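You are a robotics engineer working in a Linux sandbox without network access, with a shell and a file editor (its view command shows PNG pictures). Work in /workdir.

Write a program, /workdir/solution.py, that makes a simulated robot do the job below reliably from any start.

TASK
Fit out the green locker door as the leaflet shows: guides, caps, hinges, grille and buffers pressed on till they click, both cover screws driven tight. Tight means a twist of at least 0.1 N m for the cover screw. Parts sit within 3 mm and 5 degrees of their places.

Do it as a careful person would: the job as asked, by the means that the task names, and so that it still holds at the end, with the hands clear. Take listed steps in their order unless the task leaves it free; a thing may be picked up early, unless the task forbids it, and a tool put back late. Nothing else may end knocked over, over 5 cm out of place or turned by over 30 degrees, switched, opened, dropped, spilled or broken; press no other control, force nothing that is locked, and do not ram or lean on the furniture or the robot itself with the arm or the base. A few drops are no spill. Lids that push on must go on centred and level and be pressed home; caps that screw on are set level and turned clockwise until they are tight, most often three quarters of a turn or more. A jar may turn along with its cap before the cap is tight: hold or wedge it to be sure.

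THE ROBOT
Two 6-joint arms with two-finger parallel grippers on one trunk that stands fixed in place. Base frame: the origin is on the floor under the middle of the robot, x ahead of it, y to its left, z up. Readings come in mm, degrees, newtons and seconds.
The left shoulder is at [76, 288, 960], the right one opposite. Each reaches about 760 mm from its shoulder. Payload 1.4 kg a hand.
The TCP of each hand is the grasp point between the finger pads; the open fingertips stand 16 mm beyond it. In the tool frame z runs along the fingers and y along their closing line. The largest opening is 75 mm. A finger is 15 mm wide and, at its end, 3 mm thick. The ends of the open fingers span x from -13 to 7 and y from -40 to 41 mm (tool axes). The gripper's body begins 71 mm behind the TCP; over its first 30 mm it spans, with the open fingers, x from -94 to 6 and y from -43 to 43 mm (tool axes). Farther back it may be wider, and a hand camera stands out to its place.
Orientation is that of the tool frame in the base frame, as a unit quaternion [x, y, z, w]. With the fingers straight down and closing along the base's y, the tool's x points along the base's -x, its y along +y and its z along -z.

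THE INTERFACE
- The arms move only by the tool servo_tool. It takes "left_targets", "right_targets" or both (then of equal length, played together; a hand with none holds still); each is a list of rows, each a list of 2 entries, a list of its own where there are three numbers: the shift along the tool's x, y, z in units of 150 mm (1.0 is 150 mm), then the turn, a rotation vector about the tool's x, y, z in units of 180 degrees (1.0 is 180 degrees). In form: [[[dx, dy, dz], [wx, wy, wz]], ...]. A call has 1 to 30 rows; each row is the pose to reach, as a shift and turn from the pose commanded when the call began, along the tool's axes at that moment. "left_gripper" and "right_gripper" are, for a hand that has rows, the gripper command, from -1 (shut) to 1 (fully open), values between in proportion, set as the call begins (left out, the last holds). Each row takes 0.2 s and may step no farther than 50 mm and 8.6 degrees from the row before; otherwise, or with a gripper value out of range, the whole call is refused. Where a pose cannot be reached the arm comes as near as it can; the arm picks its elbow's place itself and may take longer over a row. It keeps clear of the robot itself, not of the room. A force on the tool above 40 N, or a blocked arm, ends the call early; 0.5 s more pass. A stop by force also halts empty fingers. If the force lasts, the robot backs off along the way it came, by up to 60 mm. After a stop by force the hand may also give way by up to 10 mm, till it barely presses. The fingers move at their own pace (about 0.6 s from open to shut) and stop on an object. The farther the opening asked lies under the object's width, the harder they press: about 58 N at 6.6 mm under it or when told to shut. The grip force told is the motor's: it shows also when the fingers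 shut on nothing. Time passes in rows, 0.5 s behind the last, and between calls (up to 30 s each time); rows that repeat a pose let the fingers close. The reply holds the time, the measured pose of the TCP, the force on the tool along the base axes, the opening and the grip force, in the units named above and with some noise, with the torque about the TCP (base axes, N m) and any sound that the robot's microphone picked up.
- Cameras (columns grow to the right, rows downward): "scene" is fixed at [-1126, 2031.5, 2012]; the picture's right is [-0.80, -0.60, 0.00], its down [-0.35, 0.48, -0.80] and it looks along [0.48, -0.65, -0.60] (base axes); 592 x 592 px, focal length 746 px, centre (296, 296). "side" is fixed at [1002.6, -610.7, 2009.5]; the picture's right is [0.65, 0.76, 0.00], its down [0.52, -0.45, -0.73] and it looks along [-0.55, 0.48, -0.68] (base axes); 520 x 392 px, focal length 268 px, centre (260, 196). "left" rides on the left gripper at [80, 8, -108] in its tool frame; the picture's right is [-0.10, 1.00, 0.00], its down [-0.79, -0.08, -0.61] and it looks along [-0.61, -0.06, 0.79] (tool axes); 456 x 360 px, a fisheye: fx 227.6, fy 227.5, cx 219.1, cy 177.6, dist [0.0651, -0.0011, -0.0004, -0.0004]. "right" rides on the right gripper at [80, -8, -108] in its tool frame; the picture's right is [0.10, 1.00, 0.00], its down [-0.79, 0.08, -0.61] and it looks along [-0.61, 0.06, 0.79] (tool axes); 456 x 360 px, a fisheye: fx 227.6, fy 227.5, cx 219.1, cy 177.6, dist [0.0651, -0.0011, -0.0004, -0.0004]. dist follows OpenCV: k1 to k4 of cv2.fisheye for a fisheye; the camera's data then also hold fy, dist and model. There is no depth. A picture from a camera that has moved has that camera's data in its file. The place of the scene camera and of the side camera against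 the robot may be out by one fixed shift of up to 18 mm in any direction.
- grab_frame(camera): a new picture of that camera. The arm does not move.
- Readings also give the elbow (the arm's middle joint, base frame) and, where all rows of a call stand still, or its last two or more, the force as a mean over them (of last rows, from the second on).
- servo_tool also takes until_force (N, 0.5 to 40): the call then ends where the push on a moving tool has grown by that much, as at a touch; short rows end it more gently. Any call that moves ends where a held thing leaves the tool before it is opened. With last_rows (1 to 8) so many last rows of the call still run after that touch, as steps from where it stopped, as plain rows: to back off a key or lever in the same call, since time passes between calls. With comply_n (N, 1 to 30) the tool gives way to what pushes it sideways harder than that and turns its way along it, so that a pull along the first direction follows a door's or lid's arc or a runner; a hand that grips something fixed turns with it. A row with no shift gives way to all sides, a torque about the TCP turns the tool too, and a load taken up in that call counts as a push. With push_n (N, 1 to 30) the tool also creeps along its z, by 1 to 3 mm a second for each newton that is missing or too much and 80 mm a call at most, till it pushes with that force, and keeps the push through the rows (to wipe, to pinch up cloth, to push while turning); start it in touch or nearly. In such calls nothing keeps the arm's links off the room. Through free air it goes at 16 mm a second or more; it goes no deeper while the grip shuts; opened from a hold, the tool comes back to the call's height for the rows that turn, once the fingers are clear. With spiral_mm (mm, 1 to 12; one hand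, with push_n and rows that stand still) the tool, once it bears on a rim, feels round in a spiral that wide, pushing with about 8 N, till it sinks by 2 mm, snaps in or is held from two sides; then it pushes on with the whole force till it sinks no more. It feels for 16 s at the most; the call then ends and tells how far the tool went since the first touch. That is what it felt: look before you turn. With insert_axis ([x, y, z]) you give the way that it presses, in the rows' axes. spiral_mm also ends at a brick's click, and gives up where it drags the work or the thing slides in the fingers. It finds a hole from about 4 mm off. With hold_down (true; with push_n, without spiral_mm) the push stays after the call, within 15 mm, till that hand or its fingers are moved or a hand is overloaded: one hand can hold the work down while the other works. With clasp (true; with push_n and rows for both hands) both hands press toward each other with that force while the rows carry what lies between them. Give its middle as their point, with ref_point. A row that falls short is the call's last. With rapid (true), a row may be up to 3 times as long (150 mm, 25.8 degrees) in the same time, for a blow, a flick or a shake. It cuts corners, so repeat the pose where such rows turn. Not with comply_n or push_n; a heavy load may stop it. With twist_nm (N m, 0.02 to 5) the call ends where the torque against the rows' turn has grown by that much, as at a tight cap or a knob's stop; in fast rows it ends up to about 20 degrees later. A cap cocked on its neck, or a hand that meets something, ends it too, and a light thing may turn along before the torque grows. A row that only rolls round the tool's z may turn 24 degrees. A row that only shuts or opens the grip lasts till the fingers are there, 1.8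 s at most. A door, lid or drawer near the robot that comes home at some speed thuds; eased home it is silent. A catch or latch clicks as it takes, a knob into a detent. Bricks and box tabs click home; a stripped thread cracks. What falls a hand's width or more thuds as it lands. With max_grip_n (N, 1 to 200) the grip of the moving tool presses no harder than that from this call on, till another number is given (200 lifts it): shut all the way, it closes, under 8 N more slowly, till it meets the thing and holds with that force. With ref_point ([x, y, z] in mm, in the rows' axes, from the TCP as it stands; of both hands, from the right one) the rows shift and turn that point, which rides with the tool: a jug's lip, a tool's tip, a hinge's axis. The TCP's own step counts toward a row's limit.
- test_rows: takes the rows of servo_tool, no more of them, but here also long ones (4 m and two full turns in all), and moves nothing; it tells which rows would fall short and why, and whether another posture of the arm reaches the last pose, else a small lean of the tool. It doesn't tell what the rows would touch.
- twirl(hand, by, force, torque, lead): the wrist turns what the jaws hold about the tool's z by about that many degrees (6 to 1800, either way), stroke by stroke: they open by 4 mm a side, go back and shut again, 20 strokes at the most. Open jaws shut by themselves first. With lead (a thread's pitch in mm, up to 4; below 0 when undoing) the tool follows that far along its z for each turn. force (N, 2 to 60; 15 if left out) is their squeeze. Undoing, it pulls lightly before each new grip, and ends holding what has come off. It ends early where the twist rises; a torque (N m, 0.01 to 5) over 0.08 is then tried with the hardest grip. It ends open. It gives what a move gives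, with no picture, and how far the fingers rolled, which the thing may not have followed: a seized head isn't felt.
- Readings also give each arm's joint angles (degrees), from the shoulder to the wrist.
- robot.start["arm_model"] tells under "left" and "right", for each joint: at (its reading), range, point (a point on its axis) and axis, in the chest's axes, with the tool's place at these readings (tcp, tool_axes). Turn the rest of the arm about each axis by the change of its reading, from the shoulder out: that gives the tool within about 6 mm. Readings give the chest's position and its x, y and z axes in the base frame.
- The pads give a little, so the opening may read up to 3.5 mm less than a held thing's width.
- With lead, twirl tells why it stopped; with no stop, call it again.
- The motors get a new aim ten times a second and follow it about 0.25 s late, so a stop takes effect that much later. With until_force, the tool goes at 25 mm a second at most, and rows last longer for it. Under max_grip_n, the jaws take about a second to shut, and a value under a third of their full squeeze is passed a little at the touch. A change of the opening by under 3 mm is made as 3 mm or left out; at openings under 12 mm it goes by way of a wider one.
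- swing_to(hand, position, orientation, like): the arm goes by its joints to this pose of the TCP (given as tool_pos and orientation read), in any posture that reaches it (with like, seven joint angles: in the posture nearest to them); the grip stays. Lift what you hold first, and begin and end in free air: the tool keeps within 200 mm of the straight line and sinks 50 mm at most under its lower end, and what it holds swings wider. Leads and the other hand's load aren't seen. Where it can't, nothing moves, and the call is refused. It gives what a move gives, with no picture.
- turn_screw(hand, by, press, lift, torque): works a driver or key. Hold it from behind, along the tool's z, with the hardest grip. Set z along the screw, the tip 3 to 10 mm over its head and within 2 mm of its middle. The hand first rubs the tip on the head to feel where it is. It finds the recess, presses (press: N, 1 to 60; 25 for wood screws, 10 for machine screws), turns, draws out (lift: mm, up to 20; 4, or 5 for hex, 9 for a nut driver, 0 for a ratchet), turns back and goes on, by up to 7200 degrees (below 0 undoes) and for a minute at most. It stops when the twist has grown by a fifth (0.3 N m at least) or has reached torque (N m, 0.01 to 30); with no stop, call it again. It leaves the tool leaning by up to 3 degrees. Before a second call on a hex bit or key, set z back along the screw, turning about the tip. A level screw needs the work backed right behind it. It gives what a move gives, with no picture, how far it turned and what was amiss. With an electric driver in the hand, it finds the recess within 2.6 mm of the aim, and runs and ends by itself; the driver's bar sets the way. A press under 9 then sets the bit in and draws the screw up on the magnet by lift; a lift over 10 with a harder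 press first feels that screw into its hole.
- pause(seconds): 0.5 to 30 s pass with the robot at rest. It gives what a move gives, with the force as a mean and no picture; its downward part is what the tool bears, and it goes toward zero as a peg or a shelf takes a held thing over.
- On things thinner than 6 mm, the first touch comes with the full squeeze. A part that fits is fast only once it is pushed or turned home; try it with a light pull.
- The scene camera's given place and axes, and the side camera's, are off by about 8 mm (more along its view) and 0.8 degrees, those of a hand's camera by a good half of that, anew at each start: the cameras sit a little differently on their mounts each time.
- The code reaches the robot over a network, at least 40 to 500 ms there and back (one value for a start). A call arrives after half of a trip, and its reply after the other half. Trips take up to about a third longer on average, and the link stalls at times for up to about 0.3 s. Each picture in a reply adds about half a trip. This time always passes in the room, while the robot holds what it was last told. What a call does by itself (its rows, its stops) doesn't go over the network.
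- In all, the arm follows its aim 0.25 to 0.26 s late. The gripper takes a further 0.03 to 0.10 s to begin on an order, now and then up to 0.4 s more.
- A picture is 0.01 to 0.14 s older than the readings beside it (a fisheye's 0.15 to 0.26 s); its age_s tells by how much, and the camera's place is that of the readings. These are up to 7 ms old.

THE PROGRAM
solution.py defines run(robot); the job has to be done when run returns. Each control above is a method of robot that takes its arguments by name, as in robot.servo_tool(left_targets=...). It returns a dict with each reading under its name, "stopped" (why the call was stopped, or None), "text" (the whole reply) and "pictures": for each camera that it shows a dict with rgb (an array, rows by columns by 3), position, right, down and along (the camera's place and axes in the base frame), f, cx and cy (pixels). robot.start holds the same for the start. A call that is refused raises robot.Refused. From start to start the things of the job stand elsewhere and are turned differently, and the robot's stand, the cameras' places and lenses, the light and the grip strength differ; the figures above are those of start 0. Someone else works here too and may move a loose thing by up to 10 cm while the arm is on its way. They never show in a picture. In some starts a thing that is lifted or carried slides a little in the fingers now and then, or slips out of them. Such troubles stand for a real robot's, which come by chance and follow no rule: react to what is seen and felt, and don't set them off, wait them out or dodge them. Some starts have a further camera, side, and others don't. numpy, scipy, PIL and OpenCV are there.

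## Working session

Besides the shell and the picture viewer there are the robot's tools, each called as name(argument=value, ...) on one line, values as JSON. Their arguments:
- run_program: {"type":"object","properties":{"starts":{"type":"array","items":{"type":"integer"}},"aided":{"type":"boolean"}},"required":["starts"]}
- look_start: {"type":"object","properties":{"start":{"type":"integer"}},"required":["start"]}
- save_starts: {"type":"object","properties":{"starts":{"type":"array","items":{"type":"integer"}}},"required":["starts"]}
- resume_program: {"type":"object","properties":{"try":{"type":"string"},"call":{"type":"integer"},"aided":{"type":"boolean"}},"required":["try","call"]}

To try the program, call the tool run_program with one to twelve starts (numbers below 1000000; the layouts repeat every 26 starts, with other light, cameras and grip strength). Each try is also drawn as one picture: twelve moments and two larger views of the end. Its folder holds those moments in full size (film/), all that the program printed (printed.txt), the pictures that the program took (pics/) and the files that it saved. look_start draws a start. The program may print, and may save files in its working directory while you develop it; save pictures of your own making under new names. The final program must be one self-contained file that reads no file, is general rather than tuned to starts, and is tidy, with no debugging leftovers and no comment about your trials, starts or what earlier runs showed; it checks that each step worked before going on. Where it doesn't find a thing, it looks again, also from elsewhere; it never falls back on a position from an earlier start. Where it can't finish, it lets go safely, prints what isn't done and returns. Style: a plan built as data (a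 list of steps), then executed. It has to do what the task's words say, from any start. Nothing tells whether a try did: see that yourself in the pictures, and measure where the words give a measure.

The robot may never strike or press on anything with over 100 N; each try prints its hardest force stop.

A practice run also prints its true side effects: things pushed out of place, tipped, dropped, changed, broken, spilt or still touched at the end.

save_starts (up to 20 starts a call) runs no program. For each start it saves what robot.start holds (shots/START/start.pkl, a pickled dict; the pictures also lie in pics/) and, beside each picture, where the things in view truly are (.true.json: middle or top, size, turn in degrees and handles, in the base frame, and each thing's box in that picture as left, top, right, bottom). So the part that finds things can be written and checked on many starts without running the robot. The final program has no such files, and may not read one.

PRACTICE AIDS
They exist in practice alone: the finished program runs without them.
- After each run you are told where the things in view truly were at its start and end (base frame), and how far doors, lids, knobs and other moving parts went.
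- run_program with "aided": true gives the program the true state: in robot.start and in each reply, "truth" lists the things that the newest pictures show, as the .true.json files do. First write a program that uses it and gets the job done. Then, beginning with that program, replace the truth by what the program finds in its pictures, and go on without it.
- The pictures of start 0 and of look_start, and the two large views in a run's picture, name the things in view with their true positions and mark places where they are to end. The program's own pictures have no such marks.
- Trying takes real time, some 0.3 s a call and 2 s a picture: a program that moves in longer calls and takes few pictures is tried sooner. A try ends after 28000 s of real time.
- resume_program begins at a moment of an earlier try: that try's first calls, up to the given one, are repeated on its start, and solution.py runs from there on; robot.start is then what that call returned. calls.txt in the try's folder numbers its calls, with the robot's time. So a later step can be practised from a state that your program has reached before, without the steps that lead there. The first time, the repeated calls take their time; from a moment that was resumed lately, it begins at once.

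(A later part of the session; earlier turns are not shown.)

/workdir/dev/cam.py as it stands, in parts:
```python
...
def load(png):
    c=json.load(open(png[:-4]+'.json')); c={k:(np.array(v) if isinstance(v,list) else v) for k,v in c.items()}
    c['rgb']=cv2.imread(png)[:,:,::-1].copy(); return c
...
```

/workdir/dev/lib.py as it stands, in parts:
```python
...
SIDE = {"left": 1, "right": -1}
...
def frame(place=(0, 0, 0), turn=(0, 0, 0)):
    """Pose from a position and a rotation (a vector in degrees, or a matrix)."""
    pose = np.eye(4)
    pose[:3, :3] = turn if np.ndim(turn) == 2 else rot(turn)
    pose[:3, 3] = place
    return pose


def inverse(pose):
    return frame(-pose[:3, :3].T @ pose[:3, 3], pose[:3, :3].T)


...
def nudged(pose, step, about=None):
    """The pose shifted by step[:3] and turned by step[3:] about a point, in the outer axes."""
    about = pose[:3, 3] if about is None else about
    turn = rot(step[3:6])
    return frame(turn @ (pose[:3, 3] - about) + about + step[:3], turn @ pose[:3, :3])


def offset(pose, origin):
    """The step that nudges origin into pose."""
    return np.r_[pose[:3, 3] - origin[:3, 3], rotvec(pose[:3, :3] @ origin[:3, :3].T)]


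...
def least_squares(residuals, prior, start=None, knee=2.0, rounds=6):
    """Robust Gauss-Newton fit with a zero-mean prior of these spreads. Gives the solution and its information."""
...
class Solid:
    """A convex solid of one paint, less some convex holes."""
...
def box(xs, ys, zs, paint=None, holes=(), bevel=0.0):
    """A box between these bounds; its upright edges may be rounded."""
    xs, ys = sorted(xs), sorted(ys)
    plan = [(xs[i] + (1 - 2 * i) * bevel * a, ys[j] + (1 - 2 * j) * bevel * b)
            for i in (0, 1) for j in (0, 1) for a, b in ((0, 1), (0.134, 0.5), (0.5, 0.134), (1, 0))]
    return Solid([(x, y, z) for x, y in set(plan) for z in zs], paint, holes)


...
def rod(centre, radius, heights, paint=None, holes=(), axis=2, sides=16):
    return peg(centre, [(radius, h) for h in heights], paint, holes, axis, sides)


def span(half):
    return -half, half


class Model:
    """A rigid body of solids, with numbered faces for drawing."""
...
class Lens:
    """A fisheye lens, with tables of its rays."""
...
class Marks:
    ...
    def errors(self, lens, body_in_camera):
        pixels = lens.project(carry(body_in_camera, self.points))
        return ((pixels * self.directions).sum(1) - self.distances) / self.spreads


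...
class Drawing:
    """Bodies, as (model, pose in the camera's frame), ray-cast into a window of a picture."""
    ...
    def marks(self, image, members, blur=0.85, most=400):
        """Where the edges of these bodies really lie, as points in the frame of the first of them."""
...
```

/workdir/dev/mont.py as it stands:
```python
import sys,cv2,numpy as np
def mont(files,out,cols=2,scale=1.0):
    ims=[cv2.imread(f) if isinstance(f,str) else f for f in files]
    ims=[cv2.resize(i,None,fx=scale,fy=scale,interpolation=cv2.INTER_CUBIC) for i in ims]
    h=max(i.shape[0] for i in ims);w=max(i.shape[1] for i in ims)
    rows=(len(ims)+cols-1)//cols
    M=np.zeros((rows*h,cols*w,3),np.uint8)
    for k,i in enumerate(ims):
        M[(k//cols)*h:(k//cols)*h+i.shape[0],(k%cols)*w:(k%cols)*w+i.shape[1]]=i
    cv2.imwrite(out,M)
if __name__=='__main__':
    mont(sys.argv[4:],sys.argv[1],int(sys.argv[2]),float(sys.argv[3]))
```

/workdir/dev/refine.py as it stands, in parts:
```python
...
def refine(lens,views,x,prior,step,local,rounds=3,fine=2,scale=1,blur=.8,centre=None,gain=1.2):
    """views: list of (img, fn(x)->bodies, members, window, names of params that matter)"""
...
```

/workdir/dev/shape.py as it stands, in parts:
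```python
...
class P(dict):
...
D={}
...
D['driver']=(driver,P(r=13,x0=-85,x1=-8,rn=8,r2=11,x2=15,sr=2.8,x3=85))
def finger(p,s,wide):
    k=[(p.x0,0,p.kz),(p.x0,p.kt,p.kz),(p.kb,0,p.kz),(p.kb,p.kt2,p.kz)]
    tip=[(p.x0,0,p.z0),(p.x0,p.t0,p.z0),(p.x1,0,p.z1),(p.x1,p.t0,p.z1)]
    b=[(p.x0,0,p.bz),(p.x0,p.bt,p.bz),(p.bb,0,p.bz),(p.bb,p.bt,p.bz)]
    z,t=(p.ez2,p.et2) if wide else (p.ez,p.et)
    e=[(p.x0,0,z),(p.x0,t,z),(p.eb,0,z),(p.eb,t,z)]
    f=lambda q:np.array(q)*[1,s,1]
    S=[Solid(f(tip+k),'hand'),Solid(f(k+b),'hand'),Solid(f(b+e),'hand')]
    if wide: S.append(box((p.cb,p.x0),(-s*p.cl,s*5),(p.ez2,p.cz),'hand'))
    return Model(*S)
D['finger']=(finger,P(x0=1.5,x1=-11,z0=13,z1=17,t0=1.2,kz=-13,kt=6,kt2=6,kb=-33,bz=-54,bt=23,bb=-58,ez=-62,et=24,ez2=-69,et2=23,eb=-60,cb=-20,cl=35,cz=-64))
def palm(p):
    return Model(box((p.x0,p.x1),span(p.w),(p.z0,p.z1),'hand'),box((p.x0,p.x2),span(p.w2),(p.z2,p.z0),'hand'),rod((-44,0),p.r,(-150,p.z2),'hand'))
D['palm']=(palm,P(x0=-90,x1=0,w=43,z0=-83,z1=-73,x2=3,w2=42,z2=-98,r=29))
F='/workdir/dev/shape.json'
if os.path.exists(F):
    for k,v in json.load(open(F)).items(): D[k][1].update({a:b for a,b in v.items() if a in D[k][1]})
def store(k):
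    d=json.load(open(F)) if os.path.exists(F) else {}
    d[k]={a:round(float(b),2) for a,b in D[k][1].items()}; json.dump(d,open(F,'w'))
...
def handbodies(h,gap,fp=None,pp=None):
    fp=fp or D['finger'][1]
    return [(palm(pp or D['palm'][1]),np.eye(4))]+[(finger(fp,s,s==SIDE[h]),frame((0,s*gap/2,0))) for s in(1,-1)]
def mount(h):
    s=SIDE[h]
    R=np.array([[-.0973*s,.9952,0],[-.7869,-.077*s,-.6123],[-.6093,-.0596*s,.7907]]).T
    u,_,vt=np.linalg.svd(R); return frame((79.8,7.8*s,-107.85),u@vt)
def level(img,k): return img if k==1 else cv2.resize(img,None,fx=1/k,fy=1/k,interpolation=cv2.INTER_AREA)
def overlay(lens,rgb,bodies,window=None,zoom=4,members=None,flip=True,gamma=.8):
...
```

View /workdir/v/a.png

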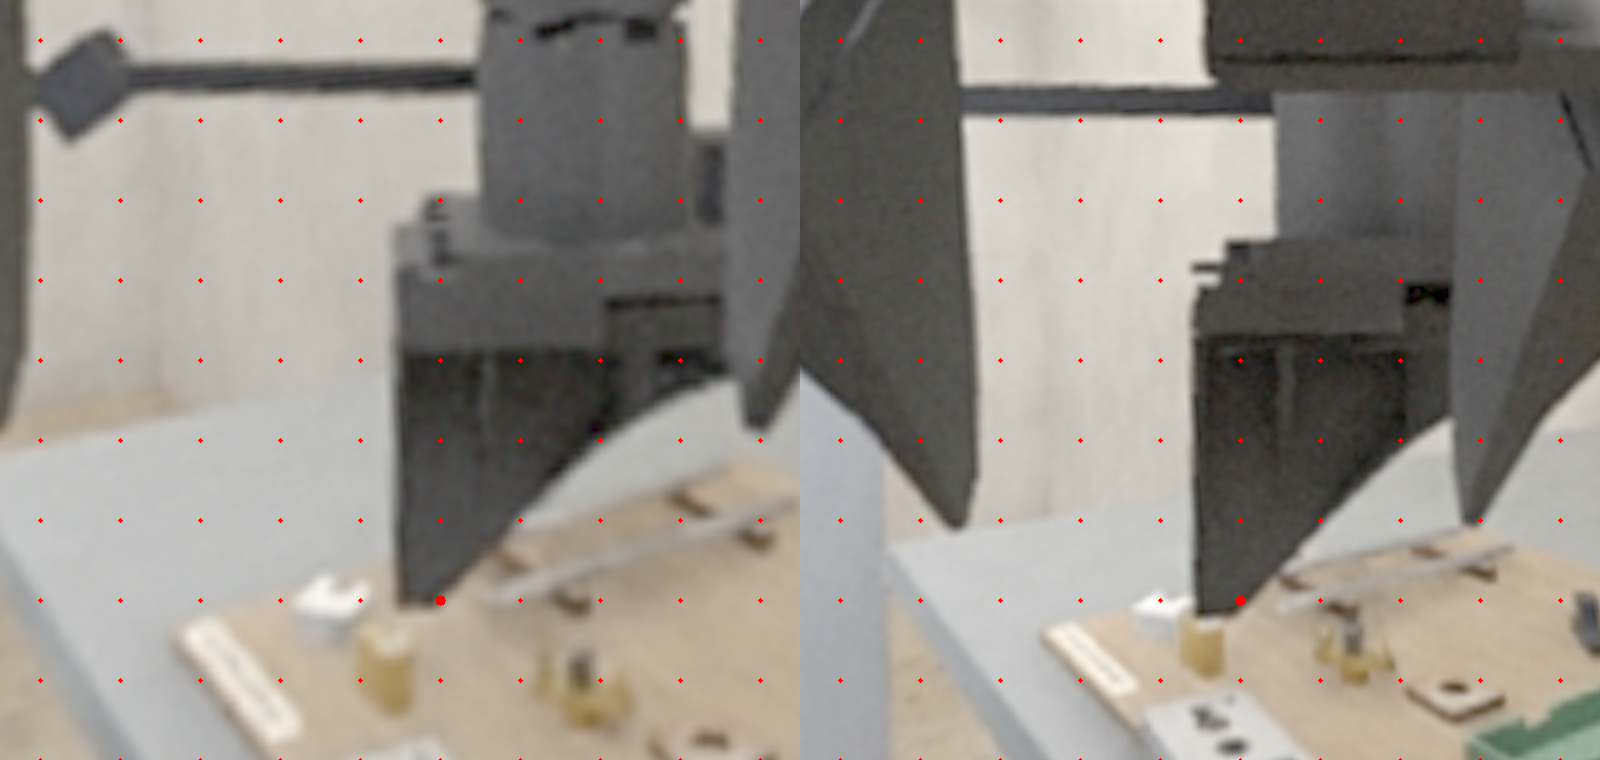

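```bash
cd /workdir && python - <<'EOF'
import re
s=open('dev/shape.py').read()
a=s.index('def finger(');b=s.index("F='/workdir/dev/shape.json'")
s=s[:a]+'''def finger(p,s,wide):
    sec=lambda z,back,i,t,tb:[(p.x0,i,z),(p.x0,t,z),(back,i,z),(back,tb,z)]
    tip=sec(p.z0,p.x1,p.i0,p.t0,p.t0)
    k=sec(p.kz,p.kb,p.i1,p.kt,p.kt2)
    m=sec(p.mz,p.mb,p.i2,p.mt,p.mt2)
    b=sec(p.bz,p.bb,p.i3,p.bt,p.bt2)
    z,t=(p.ez2,p.et2) if wide else (p.ez,p.et)
    e=sec(z,p.eb,p.i3,t,t)
    f=lambda q:np.array(q)*[1,s,1]
    S=[Solid(f(tip+k),'hand'),Solid(f(k+m),'hand'),Solid(f(m+b),'hand'),Solid(f(b+e),'hand')]
    if wide: S.append(box((p.cb,p.x0),(-s*p.cl,s*5),(p.ez2,p.cz),'hand'))
    return Model(*S)
D['finger']=(finger,P(x0=6.3,x1=-4,z0=16,t0=1.3,i0=0,kz=-10,kb=-28,kt=6,kt2=4,i1=.2,mz=-30,mb=-48,mt=14,mt2=6,i2=.8,bz=-52,bb=-60,bt=23,bt2=20,i3=1.5,ez=-61,et=24,ez2=-68,et2=23,eb=-60,cb=-14,cl=35,cz=-63))
def palm(p):
    return Model(box((p.x0,p.x1),span(p.w),(p.z0,p.z1),'hand'),box((-80,p.x2),span(p.w2),(p.z2,p.z3),'hand'),rod((-44,0),p.r,(-150,p.z2),'hand'))
D['palm']=(palm,P(x0=-88,x1=-3,w=43,z0=-80,z1=-72,x2=5,w2=26,z2=-82,z3=-79,r=27))
'''+s[b:]
open('dev/shape.py','w').write(s)
EOF
cat > dev/fit_hand2.py <<'EOF'
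import sys,pickle,time; sys.path.insert(0,'dev')
from refine import *
from mont import mont
V={}
for s in range(6):
    for r,p in pickle.load(open(f'runs/007_start{s}/log.pkl','rb')):
        h=list(p['pictures'])[0]; V.setdefault((s,h),[]).append((r[h+'_finger_gap'],p['pictures'][h]['rgb'].astype(np.float32)))
lens=Lens(p['pictures'][h])
X0=pickle.load(open('dev/hand0.pkl','rb'))
if 'first' in sys.argv:
    m=np.mean(list(X0.values()),0);X0={k:v-m*[1,0,1,0,1,0] for k,v in X0.items()}
fp=D['finger'][1];pp=D['palm'][1]
FN=[k for k in fp if k not in('x0','z0','eb','bt2','bb')];PN=['x1','w','z1']
x={**{k:fp[k] for k in FN},**{'p'+k:pp[k] for k in PN}};prior={k:4 for k in x};step={k:.15 for k in x};centre=dict(x)
prior['i0']=.1
for k in V:
    for i in range(6):
        n=(k,i);x[n]=X0[k][i];centre[n]=0;prior[n]=2.6 if i<3 else .27;step[n]=.15 if i<3 else .08
@functools.lru_cache(200)
def fing(vals,s,w): return finger(P({**fp,**dict(zip(FN,vals))}),s,w)
@functools.lru_cache(200)
def plm(vals): return palm(P({**pp,**dict(zip(PN,vals))}))
def mk(k,gap):
    def fn(x):
        C=inverse(nudged(mount(k[1]),np.array([x[k,i] for i in range(6)])))
        v=tuple(x[n] for n in FN)
        return [(plm(tuple(x['p'+n] for n in PN)),C)]+[(fing(v,s,s==SIDE[k[1]]),C@frame((0,s*gap/2,0))) for s in(1,-1)]
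    return fn
WIN=((80,130),(390,285))
views=[(img,mk(k,gap),[1,2],WIN,(FN+['p'+n for n in PN] if (k[0]+j)%3==0 else [])+[(k,i) for i in range(6)]) for k in V for j,(gap,img) in enumerate(V[k][:3])]
t=time.time()
if 'first' in sys.argv: refine(lens,views,x,prior,step,None,2,2,2,centre=centre)
sd=refine(lens,views,x,prior,step,None,3,2,1,centre=centre)
print(time.time()-t)
print({k:(round(x[k],1),round(float(sd[k]),2)) for k in x if isinstance(k,str)})
X0={k:np.array([x[k,i] for i in range(6)]) for k in V}
for k in V: print(k,X0[k])
print(np.mean(list(X0.values()),0),np.array([sd[k,i] for i in range(6)]))
fp.update({k:x[k] for k in FN});pp.update({k:x['p'+k] for k in PN});store('finger');store('palm')
pickle.dump(X0,open('dev/hand0.pkl','wb'))
ims=[]
for k in ((3,'left'),(3,'right')):
    for gap,img in V[k][:3:2]:
        ims.append(overlay(lens,img,mk(k,gap)(x),((70,130),(400,330)),2,flip=False,gamma=.5))
mont(ims,'v/a.png',2,1)
EOF
python dev/fit_hand2.py first
```

```text
round 0 logvar 4.277 step 1.41
round 1 logvar 3.942 step 1.25
round 0 logvar 3.536 step 0.26
round 1 logvar 3.473 step 0.15
round 2 logvar 3.453 step 0.24
26.907394409179688
{'x1': (-5.5, 0.02), 't0': (2.0, 0.01), 'i0': (-0.2, 0.01), 'kz': (-10.4, 0.02), 'kb': (-28.2, 0.02), 'kt': (6.4, 0.01), 'kt2': (4.0, 4.0), 'i1': (0.4, 0.01), 'mz': (-29.8, 0.02), 'mb': (-46.7, 0.02), 'mt': (14.1, 0.01), 'mt2': (6.0, 4.0), 'i2': (1.8, 0.01), 'bz': (-52.1, 0.02), 'bt': (23.3, 0.01), 'i3': (2.8, 0.01), 'ez': (-61.7, 0.01), 'et': (23.7, 0.01), 'ez2': (-67.9, 0.01), 'et2': (23.3, 0.01), 'cb': (-14.0, 4.0), 'cl': (35.1, 0.01), 'cz': (-63.2, 0.0), 'px1': (-3.1, 0.16), 'pw': (44.1, 0.17), 'pz1': (-69.6, 0.09)}
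(0, 'left') [-0.99 -3.31  3.23 -0.14  0.29 -0.47]
(0, 'right') [ 1.37 -5.37 -0.77  0.13  0.81  0.13]
(1, 'left') [ 3.6   1.34 -3.09  0.17  0.21 -0.2 ]
(1, 'right') [-3.72  0.66  1.79  0.02  0.11 -0.31]
(2, 'left') [-3.91  2.65  4.74  0.07 -0.1  -0.34]
(2, 'right') [ 7.28  1.13 -4.88  0.12  1.02 -0.12]
(3, 'left') [ 4.51 -2.61  0.97  0.11 -0.08  0.11]
(3, 'right') [ 1.68 -0.55 -6.91  0.01  0.15 -0.26]
(4, 'left') [ 2.03 -3.99 -1.59  0.27  0.12  0.11]
(4, 'right') [-2.59  0.48 -1.7  -0.46  0.29 -0.19]
(5, 'left') [-1.51  3.12  3.08 -0.12  0.04 -0.34]
(5, 'right') [-6.51 -1.25  5.71 -0.47  0.94 -0.36]
[ 0.1  -0.64  0.05 -0.02  0.32 -0.19] [0.01 0.01 0.01 0.   0.01 0.01]
```

View /workdir/v/a.png

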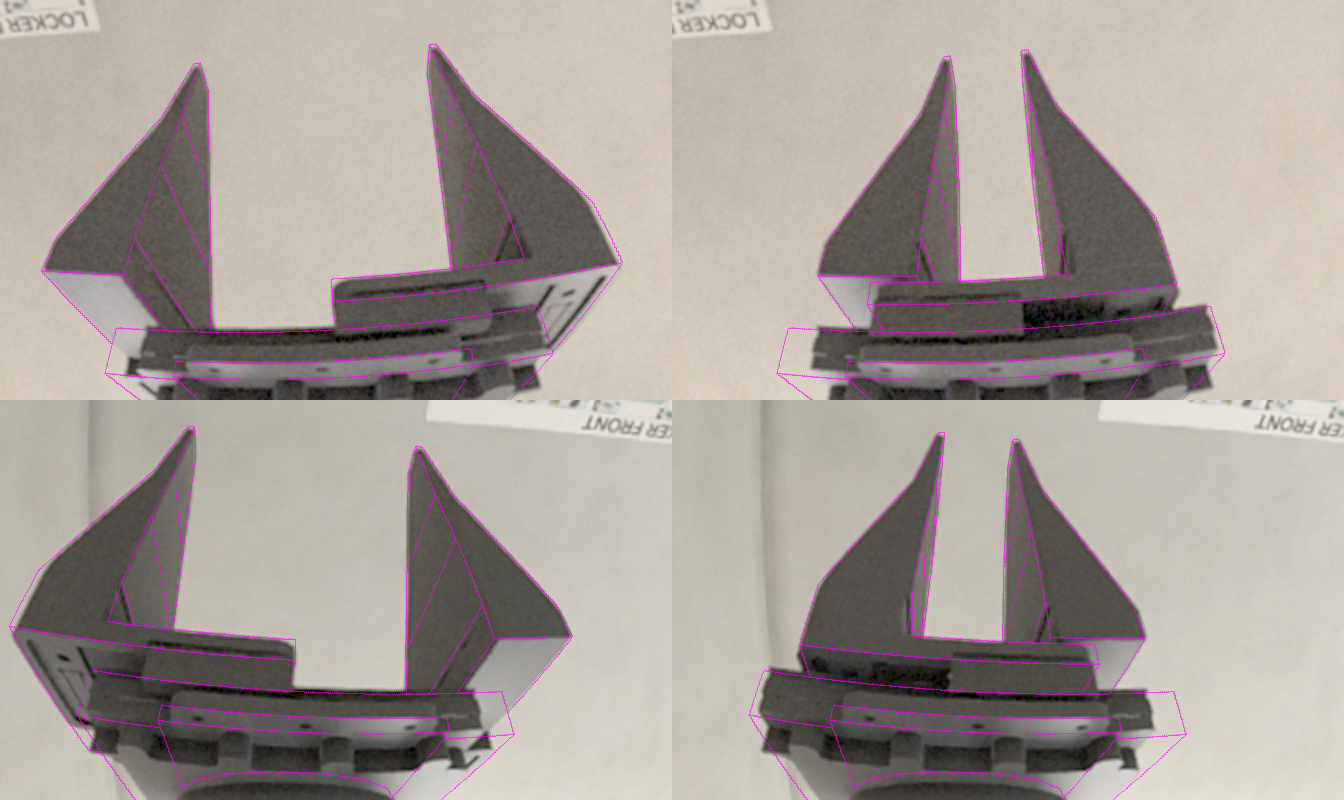

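```bash
cd /workdir && python - <<'EOF'
s=open('dev/shape.py').read()
a=s.index('def palm(');b=s.index("F='/workdir/dev/shape.json'")
s=s[:a]+'''def palm(p,s):
    return Model(box((p.x0,p.x1),(-s*p.wa,s*p.wb),(p.z0,p.z1),'hand'),box((-80,p.x2),(-s*p.w2,s*p.w3),(p.z2,p.z3),'hand'),rod((-44,0),p.r,(-150,p.z2),'hand'))
D['palm']=(palm,P(x0=-88,x1=-3,wa=38,wb=43,z0=-80,z1=-70,x2=5,w2=25,w3=24,z2=-80,z3=-77,r=27))
'''+s[b:]
s=s.replace("palm(pp or D['palm'][1])","palm(pp or D['palm'][1],SIDE[h])")
open('dev/shape.py','w').write(s)
s=open('dev/fit_hand2.py').read()
s=s.replace("PN=['x1','w','z1']","PN=['x1','wa','wb','z1']").replace("def plm(vals): return palm(P({**pp,**dict(zip(PN,vals))}))","def plm(vals,s): return palm(P({**pp,**dict(zip(PN,vals))}),s)").replace("for n in PN)),C)","for n in PN),SIDE[k[1]]),C)")
s=s.replace("step={k:.15 for k in x}","step={k:.3 for k in x}").replace("step[n]=.15 if i<3 else .08","step[n]=.25 if i<3 else .15").replace("None,3,2,1,centre=centre","None,5,4,1,centre=centre,gain=1.5").replace("'eb','bt2','bb')","'eb','bt2','bb','kt2','mt2','cb')")
open('dev/fit_hand2.py','w').write(s)
EOF
python dev/fit_hand2.py
```

```text
round 0 logvar 3.426 step 1.29
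round 1 logvar 3.395 step 0.58
round 2 logvar 3.375 step 1.03
round 3 logvar 3.349 step 0.33
round 4 logvar 3.334 step 0.34
113.40078735351562
{'x1': (-6.3, 0.05), 't0': (2.3, 0.01), 'i0': (-0.0, 0.01), 'kz': (-11.2, 0.03), 'kb': (-29.3, 0.05), 'kt': (6.9, 0.01), 'i1': (0.6, 0.01), 'mz': (-29.5, 0.03), 'mb': (-46.5, 0.05), 'mt': (14.3, 0.01), 'i2': (1.8, 0.01), 'bz': (-52.5, 0.02), 'bt': (23.6, 0.01), 'i3': (3.2, 0.01), 'ez': (-61.8, 0.01), 'et': (23.6, 0.01), 'ez2': (-67.9, 0.01), 'et2': (23.4, 0.01), 'cl': (34.9, 0.02), 'cz': (-63.2, 0.0), 'px1': (-4.6, 0.06), 'pwa': (37.8, 0.92), 'pwb': (45.4, 0.16), 'pz1': (-67.7, 0.04)}
(0, 'left') [-1.17 -3.07  2.68 -0.05  0.66 -0.43]
(0, 'right') [ 1.43 -5.99 -1.13  0.01  0.98 -0.06]
(1, 'left') [ 3.55  1.32 -3.59  0.21  0.49 -0.27]
(1, 'right') [-4.    0.26  1.3  -0.09  0.49 -0.43]
(2, 'left') [-4.61  3.55  4.09  0.28  0.54 -0.03]
(2, 'right') [ 7.33  0.94 -5.36  0.06  1.24 -0.14]
(3, 'left') [ 4.42 -2.59  0.35  0.16  0.28  0.07]
(3, 'right') [ 1.46 -0.83 -7.44 -0.05  0.49 -0.33]
(4, 'left') [ 1.68 -3.63 -2.23  0.39  0.57  0.21]
(4, 'right') [-2.59  0.25 -2.08 -0.51  0.5  -0.26]
(5, 'left') [-1.8   3.48  2.53 -0.01  0.46 -0.27]
(5, 'right') [-6.51 -1.35  5.27 -0.52  1.21 -0.33]
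[-0.07 -0.64 -0.47 -0.01  0.66 -0.19] [0.01 0.02 0.01 0.01 0.01 0.01]
```

```bash
cd /workdir && cat > dev/r6.py <<'EOF'
import sys,pickle,time,json,glob; sys.path.insert(0,'/workdir/dev')
from refine import *
from mont import mont
from scipy.spatial.transform import Rotation as Rot
def campose(c):
    u,_,vt=np.linalg.svd(np.array([c['right'],c['down'],c['along']]).T); return frame(c['position'],u@vt)
def loadrun(f):
    out=[]
    for r,p in pickle.load(open(f,'rb')):
        h=list(p['pictures'])[0];c=p['pictures'][h]
        out.append(P(h=h,img=c['rgb'].astype(np.float32),cam=campose(c),gap=r[h+'_finger_gap'],r=r,pic=c,truth=p.get('truth'),tool=frame(r[h+'_tool_pos'],Rot.from_quat(r[h+'_orientation']).as_matrix())))
    return out
V=loadrun('/workdir/runs/006_start9/log.pkl'); lens=Lens(V[0].pic)
KIT=frame((485,-20,752))
EOF
python - <<'EOF'
import sys; sys.path.insert(0,'/workdir/dev')
from r6 import *
ims=[]
for i,v in enumerate(V):
    im=v.img[:250].astype(np.uint8)[::-1,::-1,::-1].copy();cv2.putText(im,str(i),(5,40),0,1.3,(0,0,255),3);ims.append(im)
mont(ims,'/workdir/v/a.png',6,.62)
print(open('/workdir/dev/ba0.py').read()[-1500:])
EOF
```

```text
known=dict(eyeA=(404.5,325,768),eyeB=(404.5,375,768))
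cnt={n:sum(n in o for o in O.values()) for n in names}
P0={n:np.mean([onz(C[i],uv(i,*o[n]),765) for i,o in O.items() if n in o],0) for n in names}
ids=list(O)
def cam(i,x):
    c=dict(C[i]);R=rot(x[:3]);c['position']=c['position']+x[3:]
    for k in('right','down','along'):c[k]=R@c[k]
    return c
def res(x):
    X=x[:6*len(ids)].reshape(-1,6);P=dict(zip(names,x[6*len(ids):].reshape(-1,3)));r=[]
        c=cam(i,X[k]);r.append((proj(c,[P[n] for n in O[i]])-[uv(i,*p) for p in O[i].values()]).ravel()/.7)
        r.append(X[k]/[4,4,4,10,10,10])
    for n,p in known.items(): r.append((P[n]-p)*2)
    r.append((P['stL']+P['stR'])/2-[323,-20,754]);r.append([(P['stL'][0]-323)*2,(P['stR'][0]-323)*2,(P['stL'][2]-754)*2,(P['stR'][2]-754)*2])
    r.append((P['cA']+P['cB'])/2-[345,225,762]);r.append([P['barrel'][2]-778,P['barrel'][0]-490,(P['FL'][2]-P['NL'][2])*3,(P['FR'][2]-P['NR'][2])*3])
    r.append([(P[n][2]-752)*2 for n in('BNL','BNR','BFL','BFR','labA','labB')]);r.append([P['cov'][2]-785])
    return np.concatenate(r)
s=least_squares(res,np.concatenate([np.zeros(6*len(ids))]+[P0[n] for n in names]),loss='soft_l1',max_nfev=40)
X=s.x[:6*len(ids)].reshape(-1,6);P=dict(zip(names,s.x[6*len(ids):].reshape(-1,3)))
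print(np.median(np.abs(s.fun)))
for i,x in zip(ids,X):print(i,x)
for n in names:print(n,cnt[n],P[n]-[323,-20,752],end=' | ')
pickle.dump(({i:x for i,x in zip(ids,X)},P),open('dev/ba0.pkl','wb'))
```

View /workdir/v/a.png

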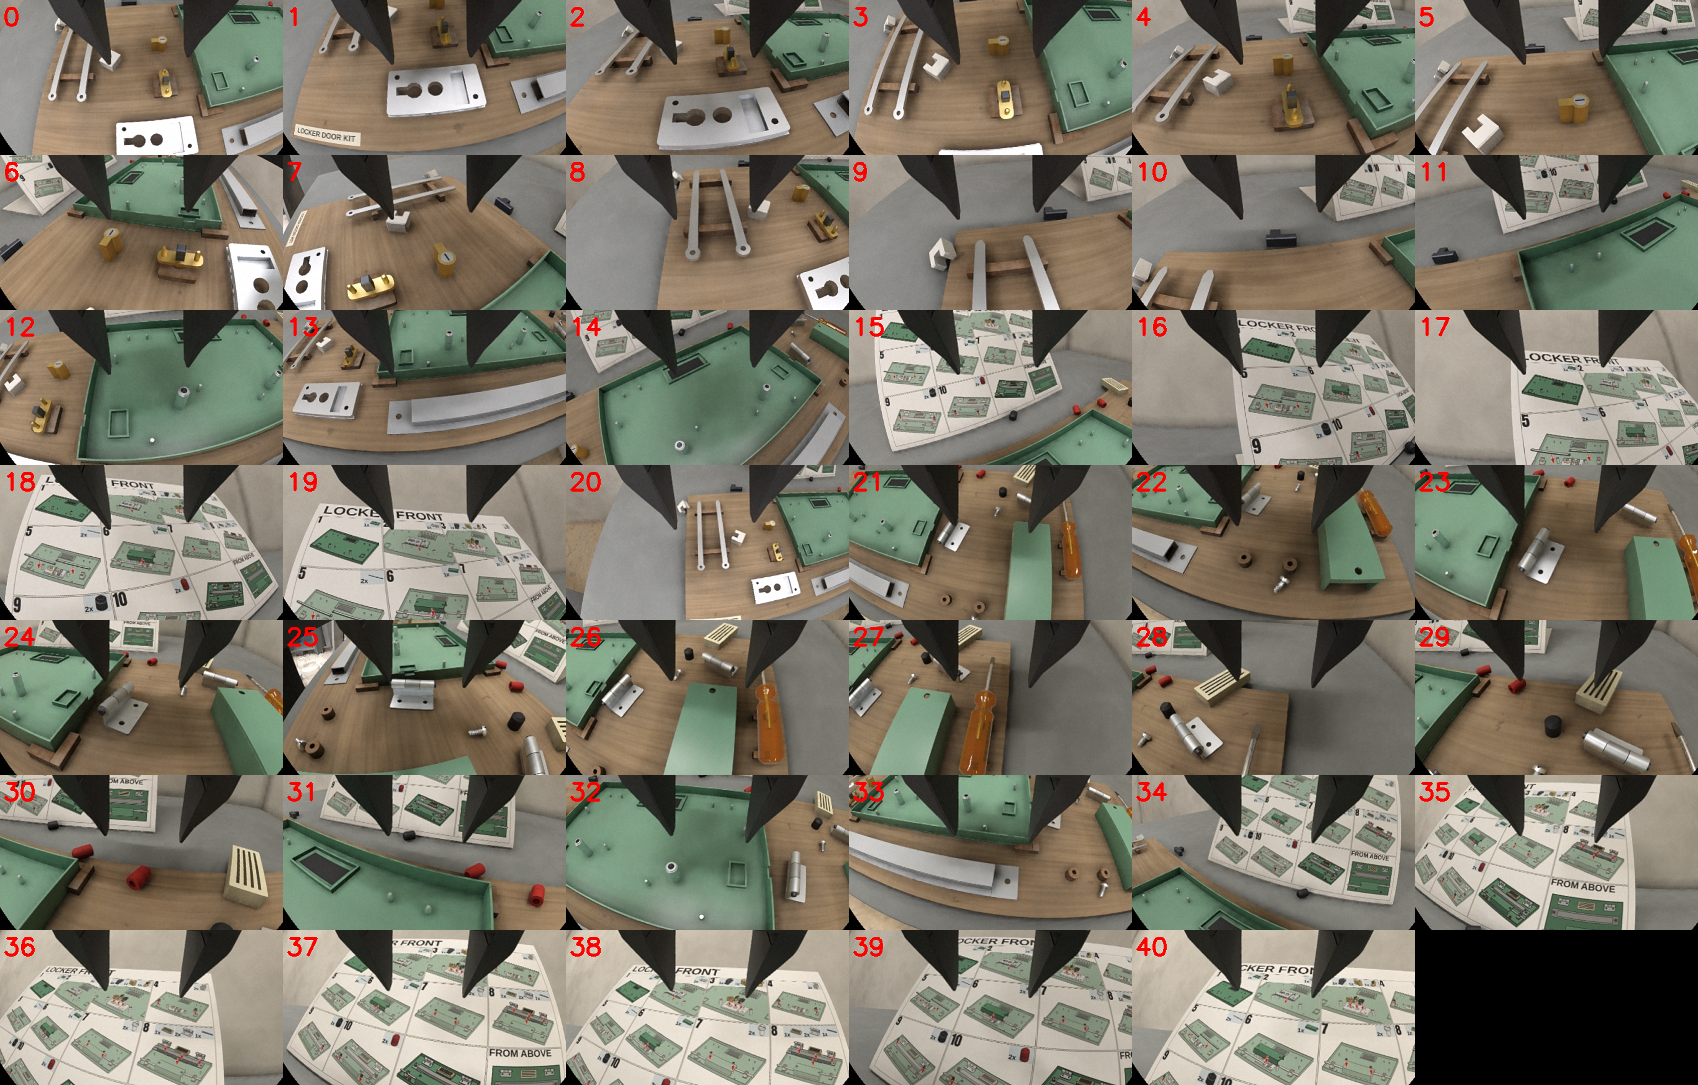

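```bash
cd /workdir && cat >> dev/r6.py <<'EOF'
def upright(k,c,yaw):
    m=M(k);R=rot([0,0,yaw]);return frame(np.array(c)-R@m.middle,R)
S6='/workdir/dev/scene6.pkl'
if os.path.exists(S6): CAM,OBJ,MNT=pickle.load(open(S6,'rb'))
def scene(i,names=None,models=None,poses=None,cam=None):
    v=V[i];C=inverse(CAM[i] if cam is None else cam);B=[]
    for n in names or OBJ:
        k=n.rstrip('12');B.append(((models or {}).get(k) or MM(k),C@(poses or {}).get(n,OBJ[n])))
    Ch=inverse(nudged(mount(v.h),MNT[v.h]))
    return B+[(m,Ch@T) for m,T in HB(v.h,v.gap)]
HB=functools.lru_cache(handbodies);MM=functools.lru_cache(M)
def fitcam(i,levels,names=None):
    v=V[i];names=names or list(OBJ)
    for sc in levels:
        B=scene(i,names);d=Drawing(lens,B,((0,0),(456,270)),sc,2);m=d.marks(level(v.img,sc),list(range(len(names))))
        T0=OBJ[names[0]];C0=CAM[i]
        f=lambda x:m.errors(lens,inverse(nudged(C0,x))@T0)
        x,I=least_squares(f,[3,3,3,1,1,1]);CAM[i]=nudged(C0,x)
    return np.median(np.abs(f(x))),len(m.spreads)
def save(): pickle.dump((CAM,OBJ,MNT),open(S6,'wb'))
USE=[0,1,2,3,4,5,6,7,8,9,10,11,12,13,14,20,21,22,23,24,25,26,27,28,29,30,31,32,33]
EOF
cat > dev/s1.py <<'EOF'
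import r6
from r6 import *
X,_=pickle.load(open('/workdir/dev/ba0.pkl','rb'))
CAM={};r6.CAM=CAM
for i in USE:
    same=[j for j in X if V[j].h==V[i].h];j=min(same,key=lambda j:np.linalg.norm(offset(V[j].cam,V[i].cam)*[1,1,1,4,4,4]))
    CAM[i]=nudged(V[i].cam,np.r_[X[j][3:],X[j][:3]])
OBJ=r6.OBJ=dict(door=KIT,board=KIT,case=upright('case',(345,225,757),0),follower=upright('follower',(420,205,766),0),barrel=upright('barrel',(490,205,765),0),rod1=upright('rod',(490,325,766),-90),rod2=upright('rod',(490,375,766),-90),cover=upright('cover',(390,-355,768.5),90),stiffener=upright('stiffener',(323,-20,760),0),hinge1=upright('hinge',(443,-230,765),75),hinge2=upright('hinge',(529,-358,765),152),cap1=upright('cap',(547,-301,761.5),0),driver=frame((467,-422,767)))
MNT=r6.MNT={}
for h in HANDS:
    x=np.zeros(6)
    for sc in(4,4,2,2,1,1):
        ms=[]
        for i in [j for j in range(41) if V[j].h==h][::3]:
            C=inverse(nudged(mount(h),x));m=Drawing(lens,[(m,C@T) for m,T in HB(h,V[i].gap)],((80,130),(390,285)),sc,2).marks(level(V[i].img,sc),[1,2]);m.points=m.points+[0,V[i].gap/2,0];ms.append(m)
        x,_=least_squares(lambda x:np.concatenate([m.errors(lens,inverse(nudged(mount(h),x))) for m in ms])/5,[3.5,3.5,3.5,.3,.3,.3],x)
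    MNT[h]=x;print(h,x)
for i in USE:
    print(i,np.round(fitcam(i,(4,4,2,2,2,1,1)),1),offset(CAM[i],V[i].cam))
save()
mont([overlay(lens,V[i].img,scene(i),((0,0),(456,250)),2) for i in (3,12,13,22,25,31)],'/workdir/v/a.png',2,1)
EOF
cd dev && python s1.py
```

```text
left [-4.61  1.71  5.26 -0.25  0.05  0.31]
right [-6.   -4.88 -0.11 -0.29  0.52 -0.69]
0 [  1.6 477. ] [ 2.27 -1.73 -6.89  1.02 -0.94  0.77]
1 [  1.8 453. ] [ 3.28  0.26 -6.63  0.9  -0.71  0.96]
2 [  1.9 481. ] [ 5.25 -0.07 -2.86  0.4  -0.39  1.25]
3 [  1.5 442. ] [ 3.71 -1.69 -6.49  1.11 -0.71  0.79]
4 [  1.5 384. ] [ 0.59  1.09 -3.22  0.31 -0.81  0.91]
5 [  1.7 336. ] [ 4.97 -1.54 -3.59  0.7  -0.67  0.92]
6 [  2. 477.] [ 0.94 -4.3  -1.89  1.   -0.38  1.22]
7 [  1.8 404. ] [ 0.52  3.02 -3.05  0.38 -0.97  0.3 ]
8 [  1.7 382. ] [ 4.23 -1.1  -4.2   0.56 -0.29  1.31]
9 [  1.9 174. ] [-0.26  4.27 -4.77 -1.81 -1.16  1.33]
10 [  1.5 162. ] [ -5.25  -2.22 -10.06   0.08  -5.23   0.83]
11 [  1.5 244. ] [ 3.68 -2.69 -6.53  0.52 -1.94  0.65]
12 [  1.8 459. ] [ 4.17 -1.03 -7.88  1.04 -0.62  0.82]
13 [  1.6 480. ] [ 4.78 -0.22 -6.71  0.91 -0.61  0.99]
14 [  1.5 474. ] [ 4.82 -1.94 -6.19  0.99 -0.7   1.14]
20 [  1.6 463. ] [ 2.77 -1.53 -4.98  0.99 -0.66  1.08]
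21 [  1.5 472. ] [ 8.5  -6.91  3.58  0.34  1.99  1.8 ]
22 [  1.6 462. ] [ 6.89 -8.08  4.13 -0.29  2.38  1.5 ]
23 [  1.8 440. ] [ 7.36 -9.21  4.25 -0.35  2.34  1.61]
24 [  1.8 459. ] [ 5.18 -8.6   3.49 -1.14  2.73  1.45]
25 [  1.5 331. ] [  7.69 -27.54  18.3    0.72   4.09   2.84]
26 [  1.6 319. ] [  8.22 -32.76  25.47   0.78   4.73   3.68]
27 [  1.4 255. ] [ -0.9  -24.09  22.16  -0.16   2.7    1.66]
28 [  1.4 145. ] [  4.67 -30.27  31.05   0.15   6.39   2.14]
29 [  1.7 274. ] [ 3.16 -5.7   1.41 -0.37  1.77  1.48]
30 [  1.5 156. ] [  6.33 -13.18   1.96   0.88   3.63   3.14]
31 [  1.5 296. ] [ 4.49 -8.92 -1.45 -1.62  0.73  2.27]
32 [  1.8 403. ] [  7.85 -10.33   2.13  -1.5    2.38   1.52]
33 [  1.6 469. ] [ 8.16 -9.85  3.56 -1.47  2.3   1.47]
```

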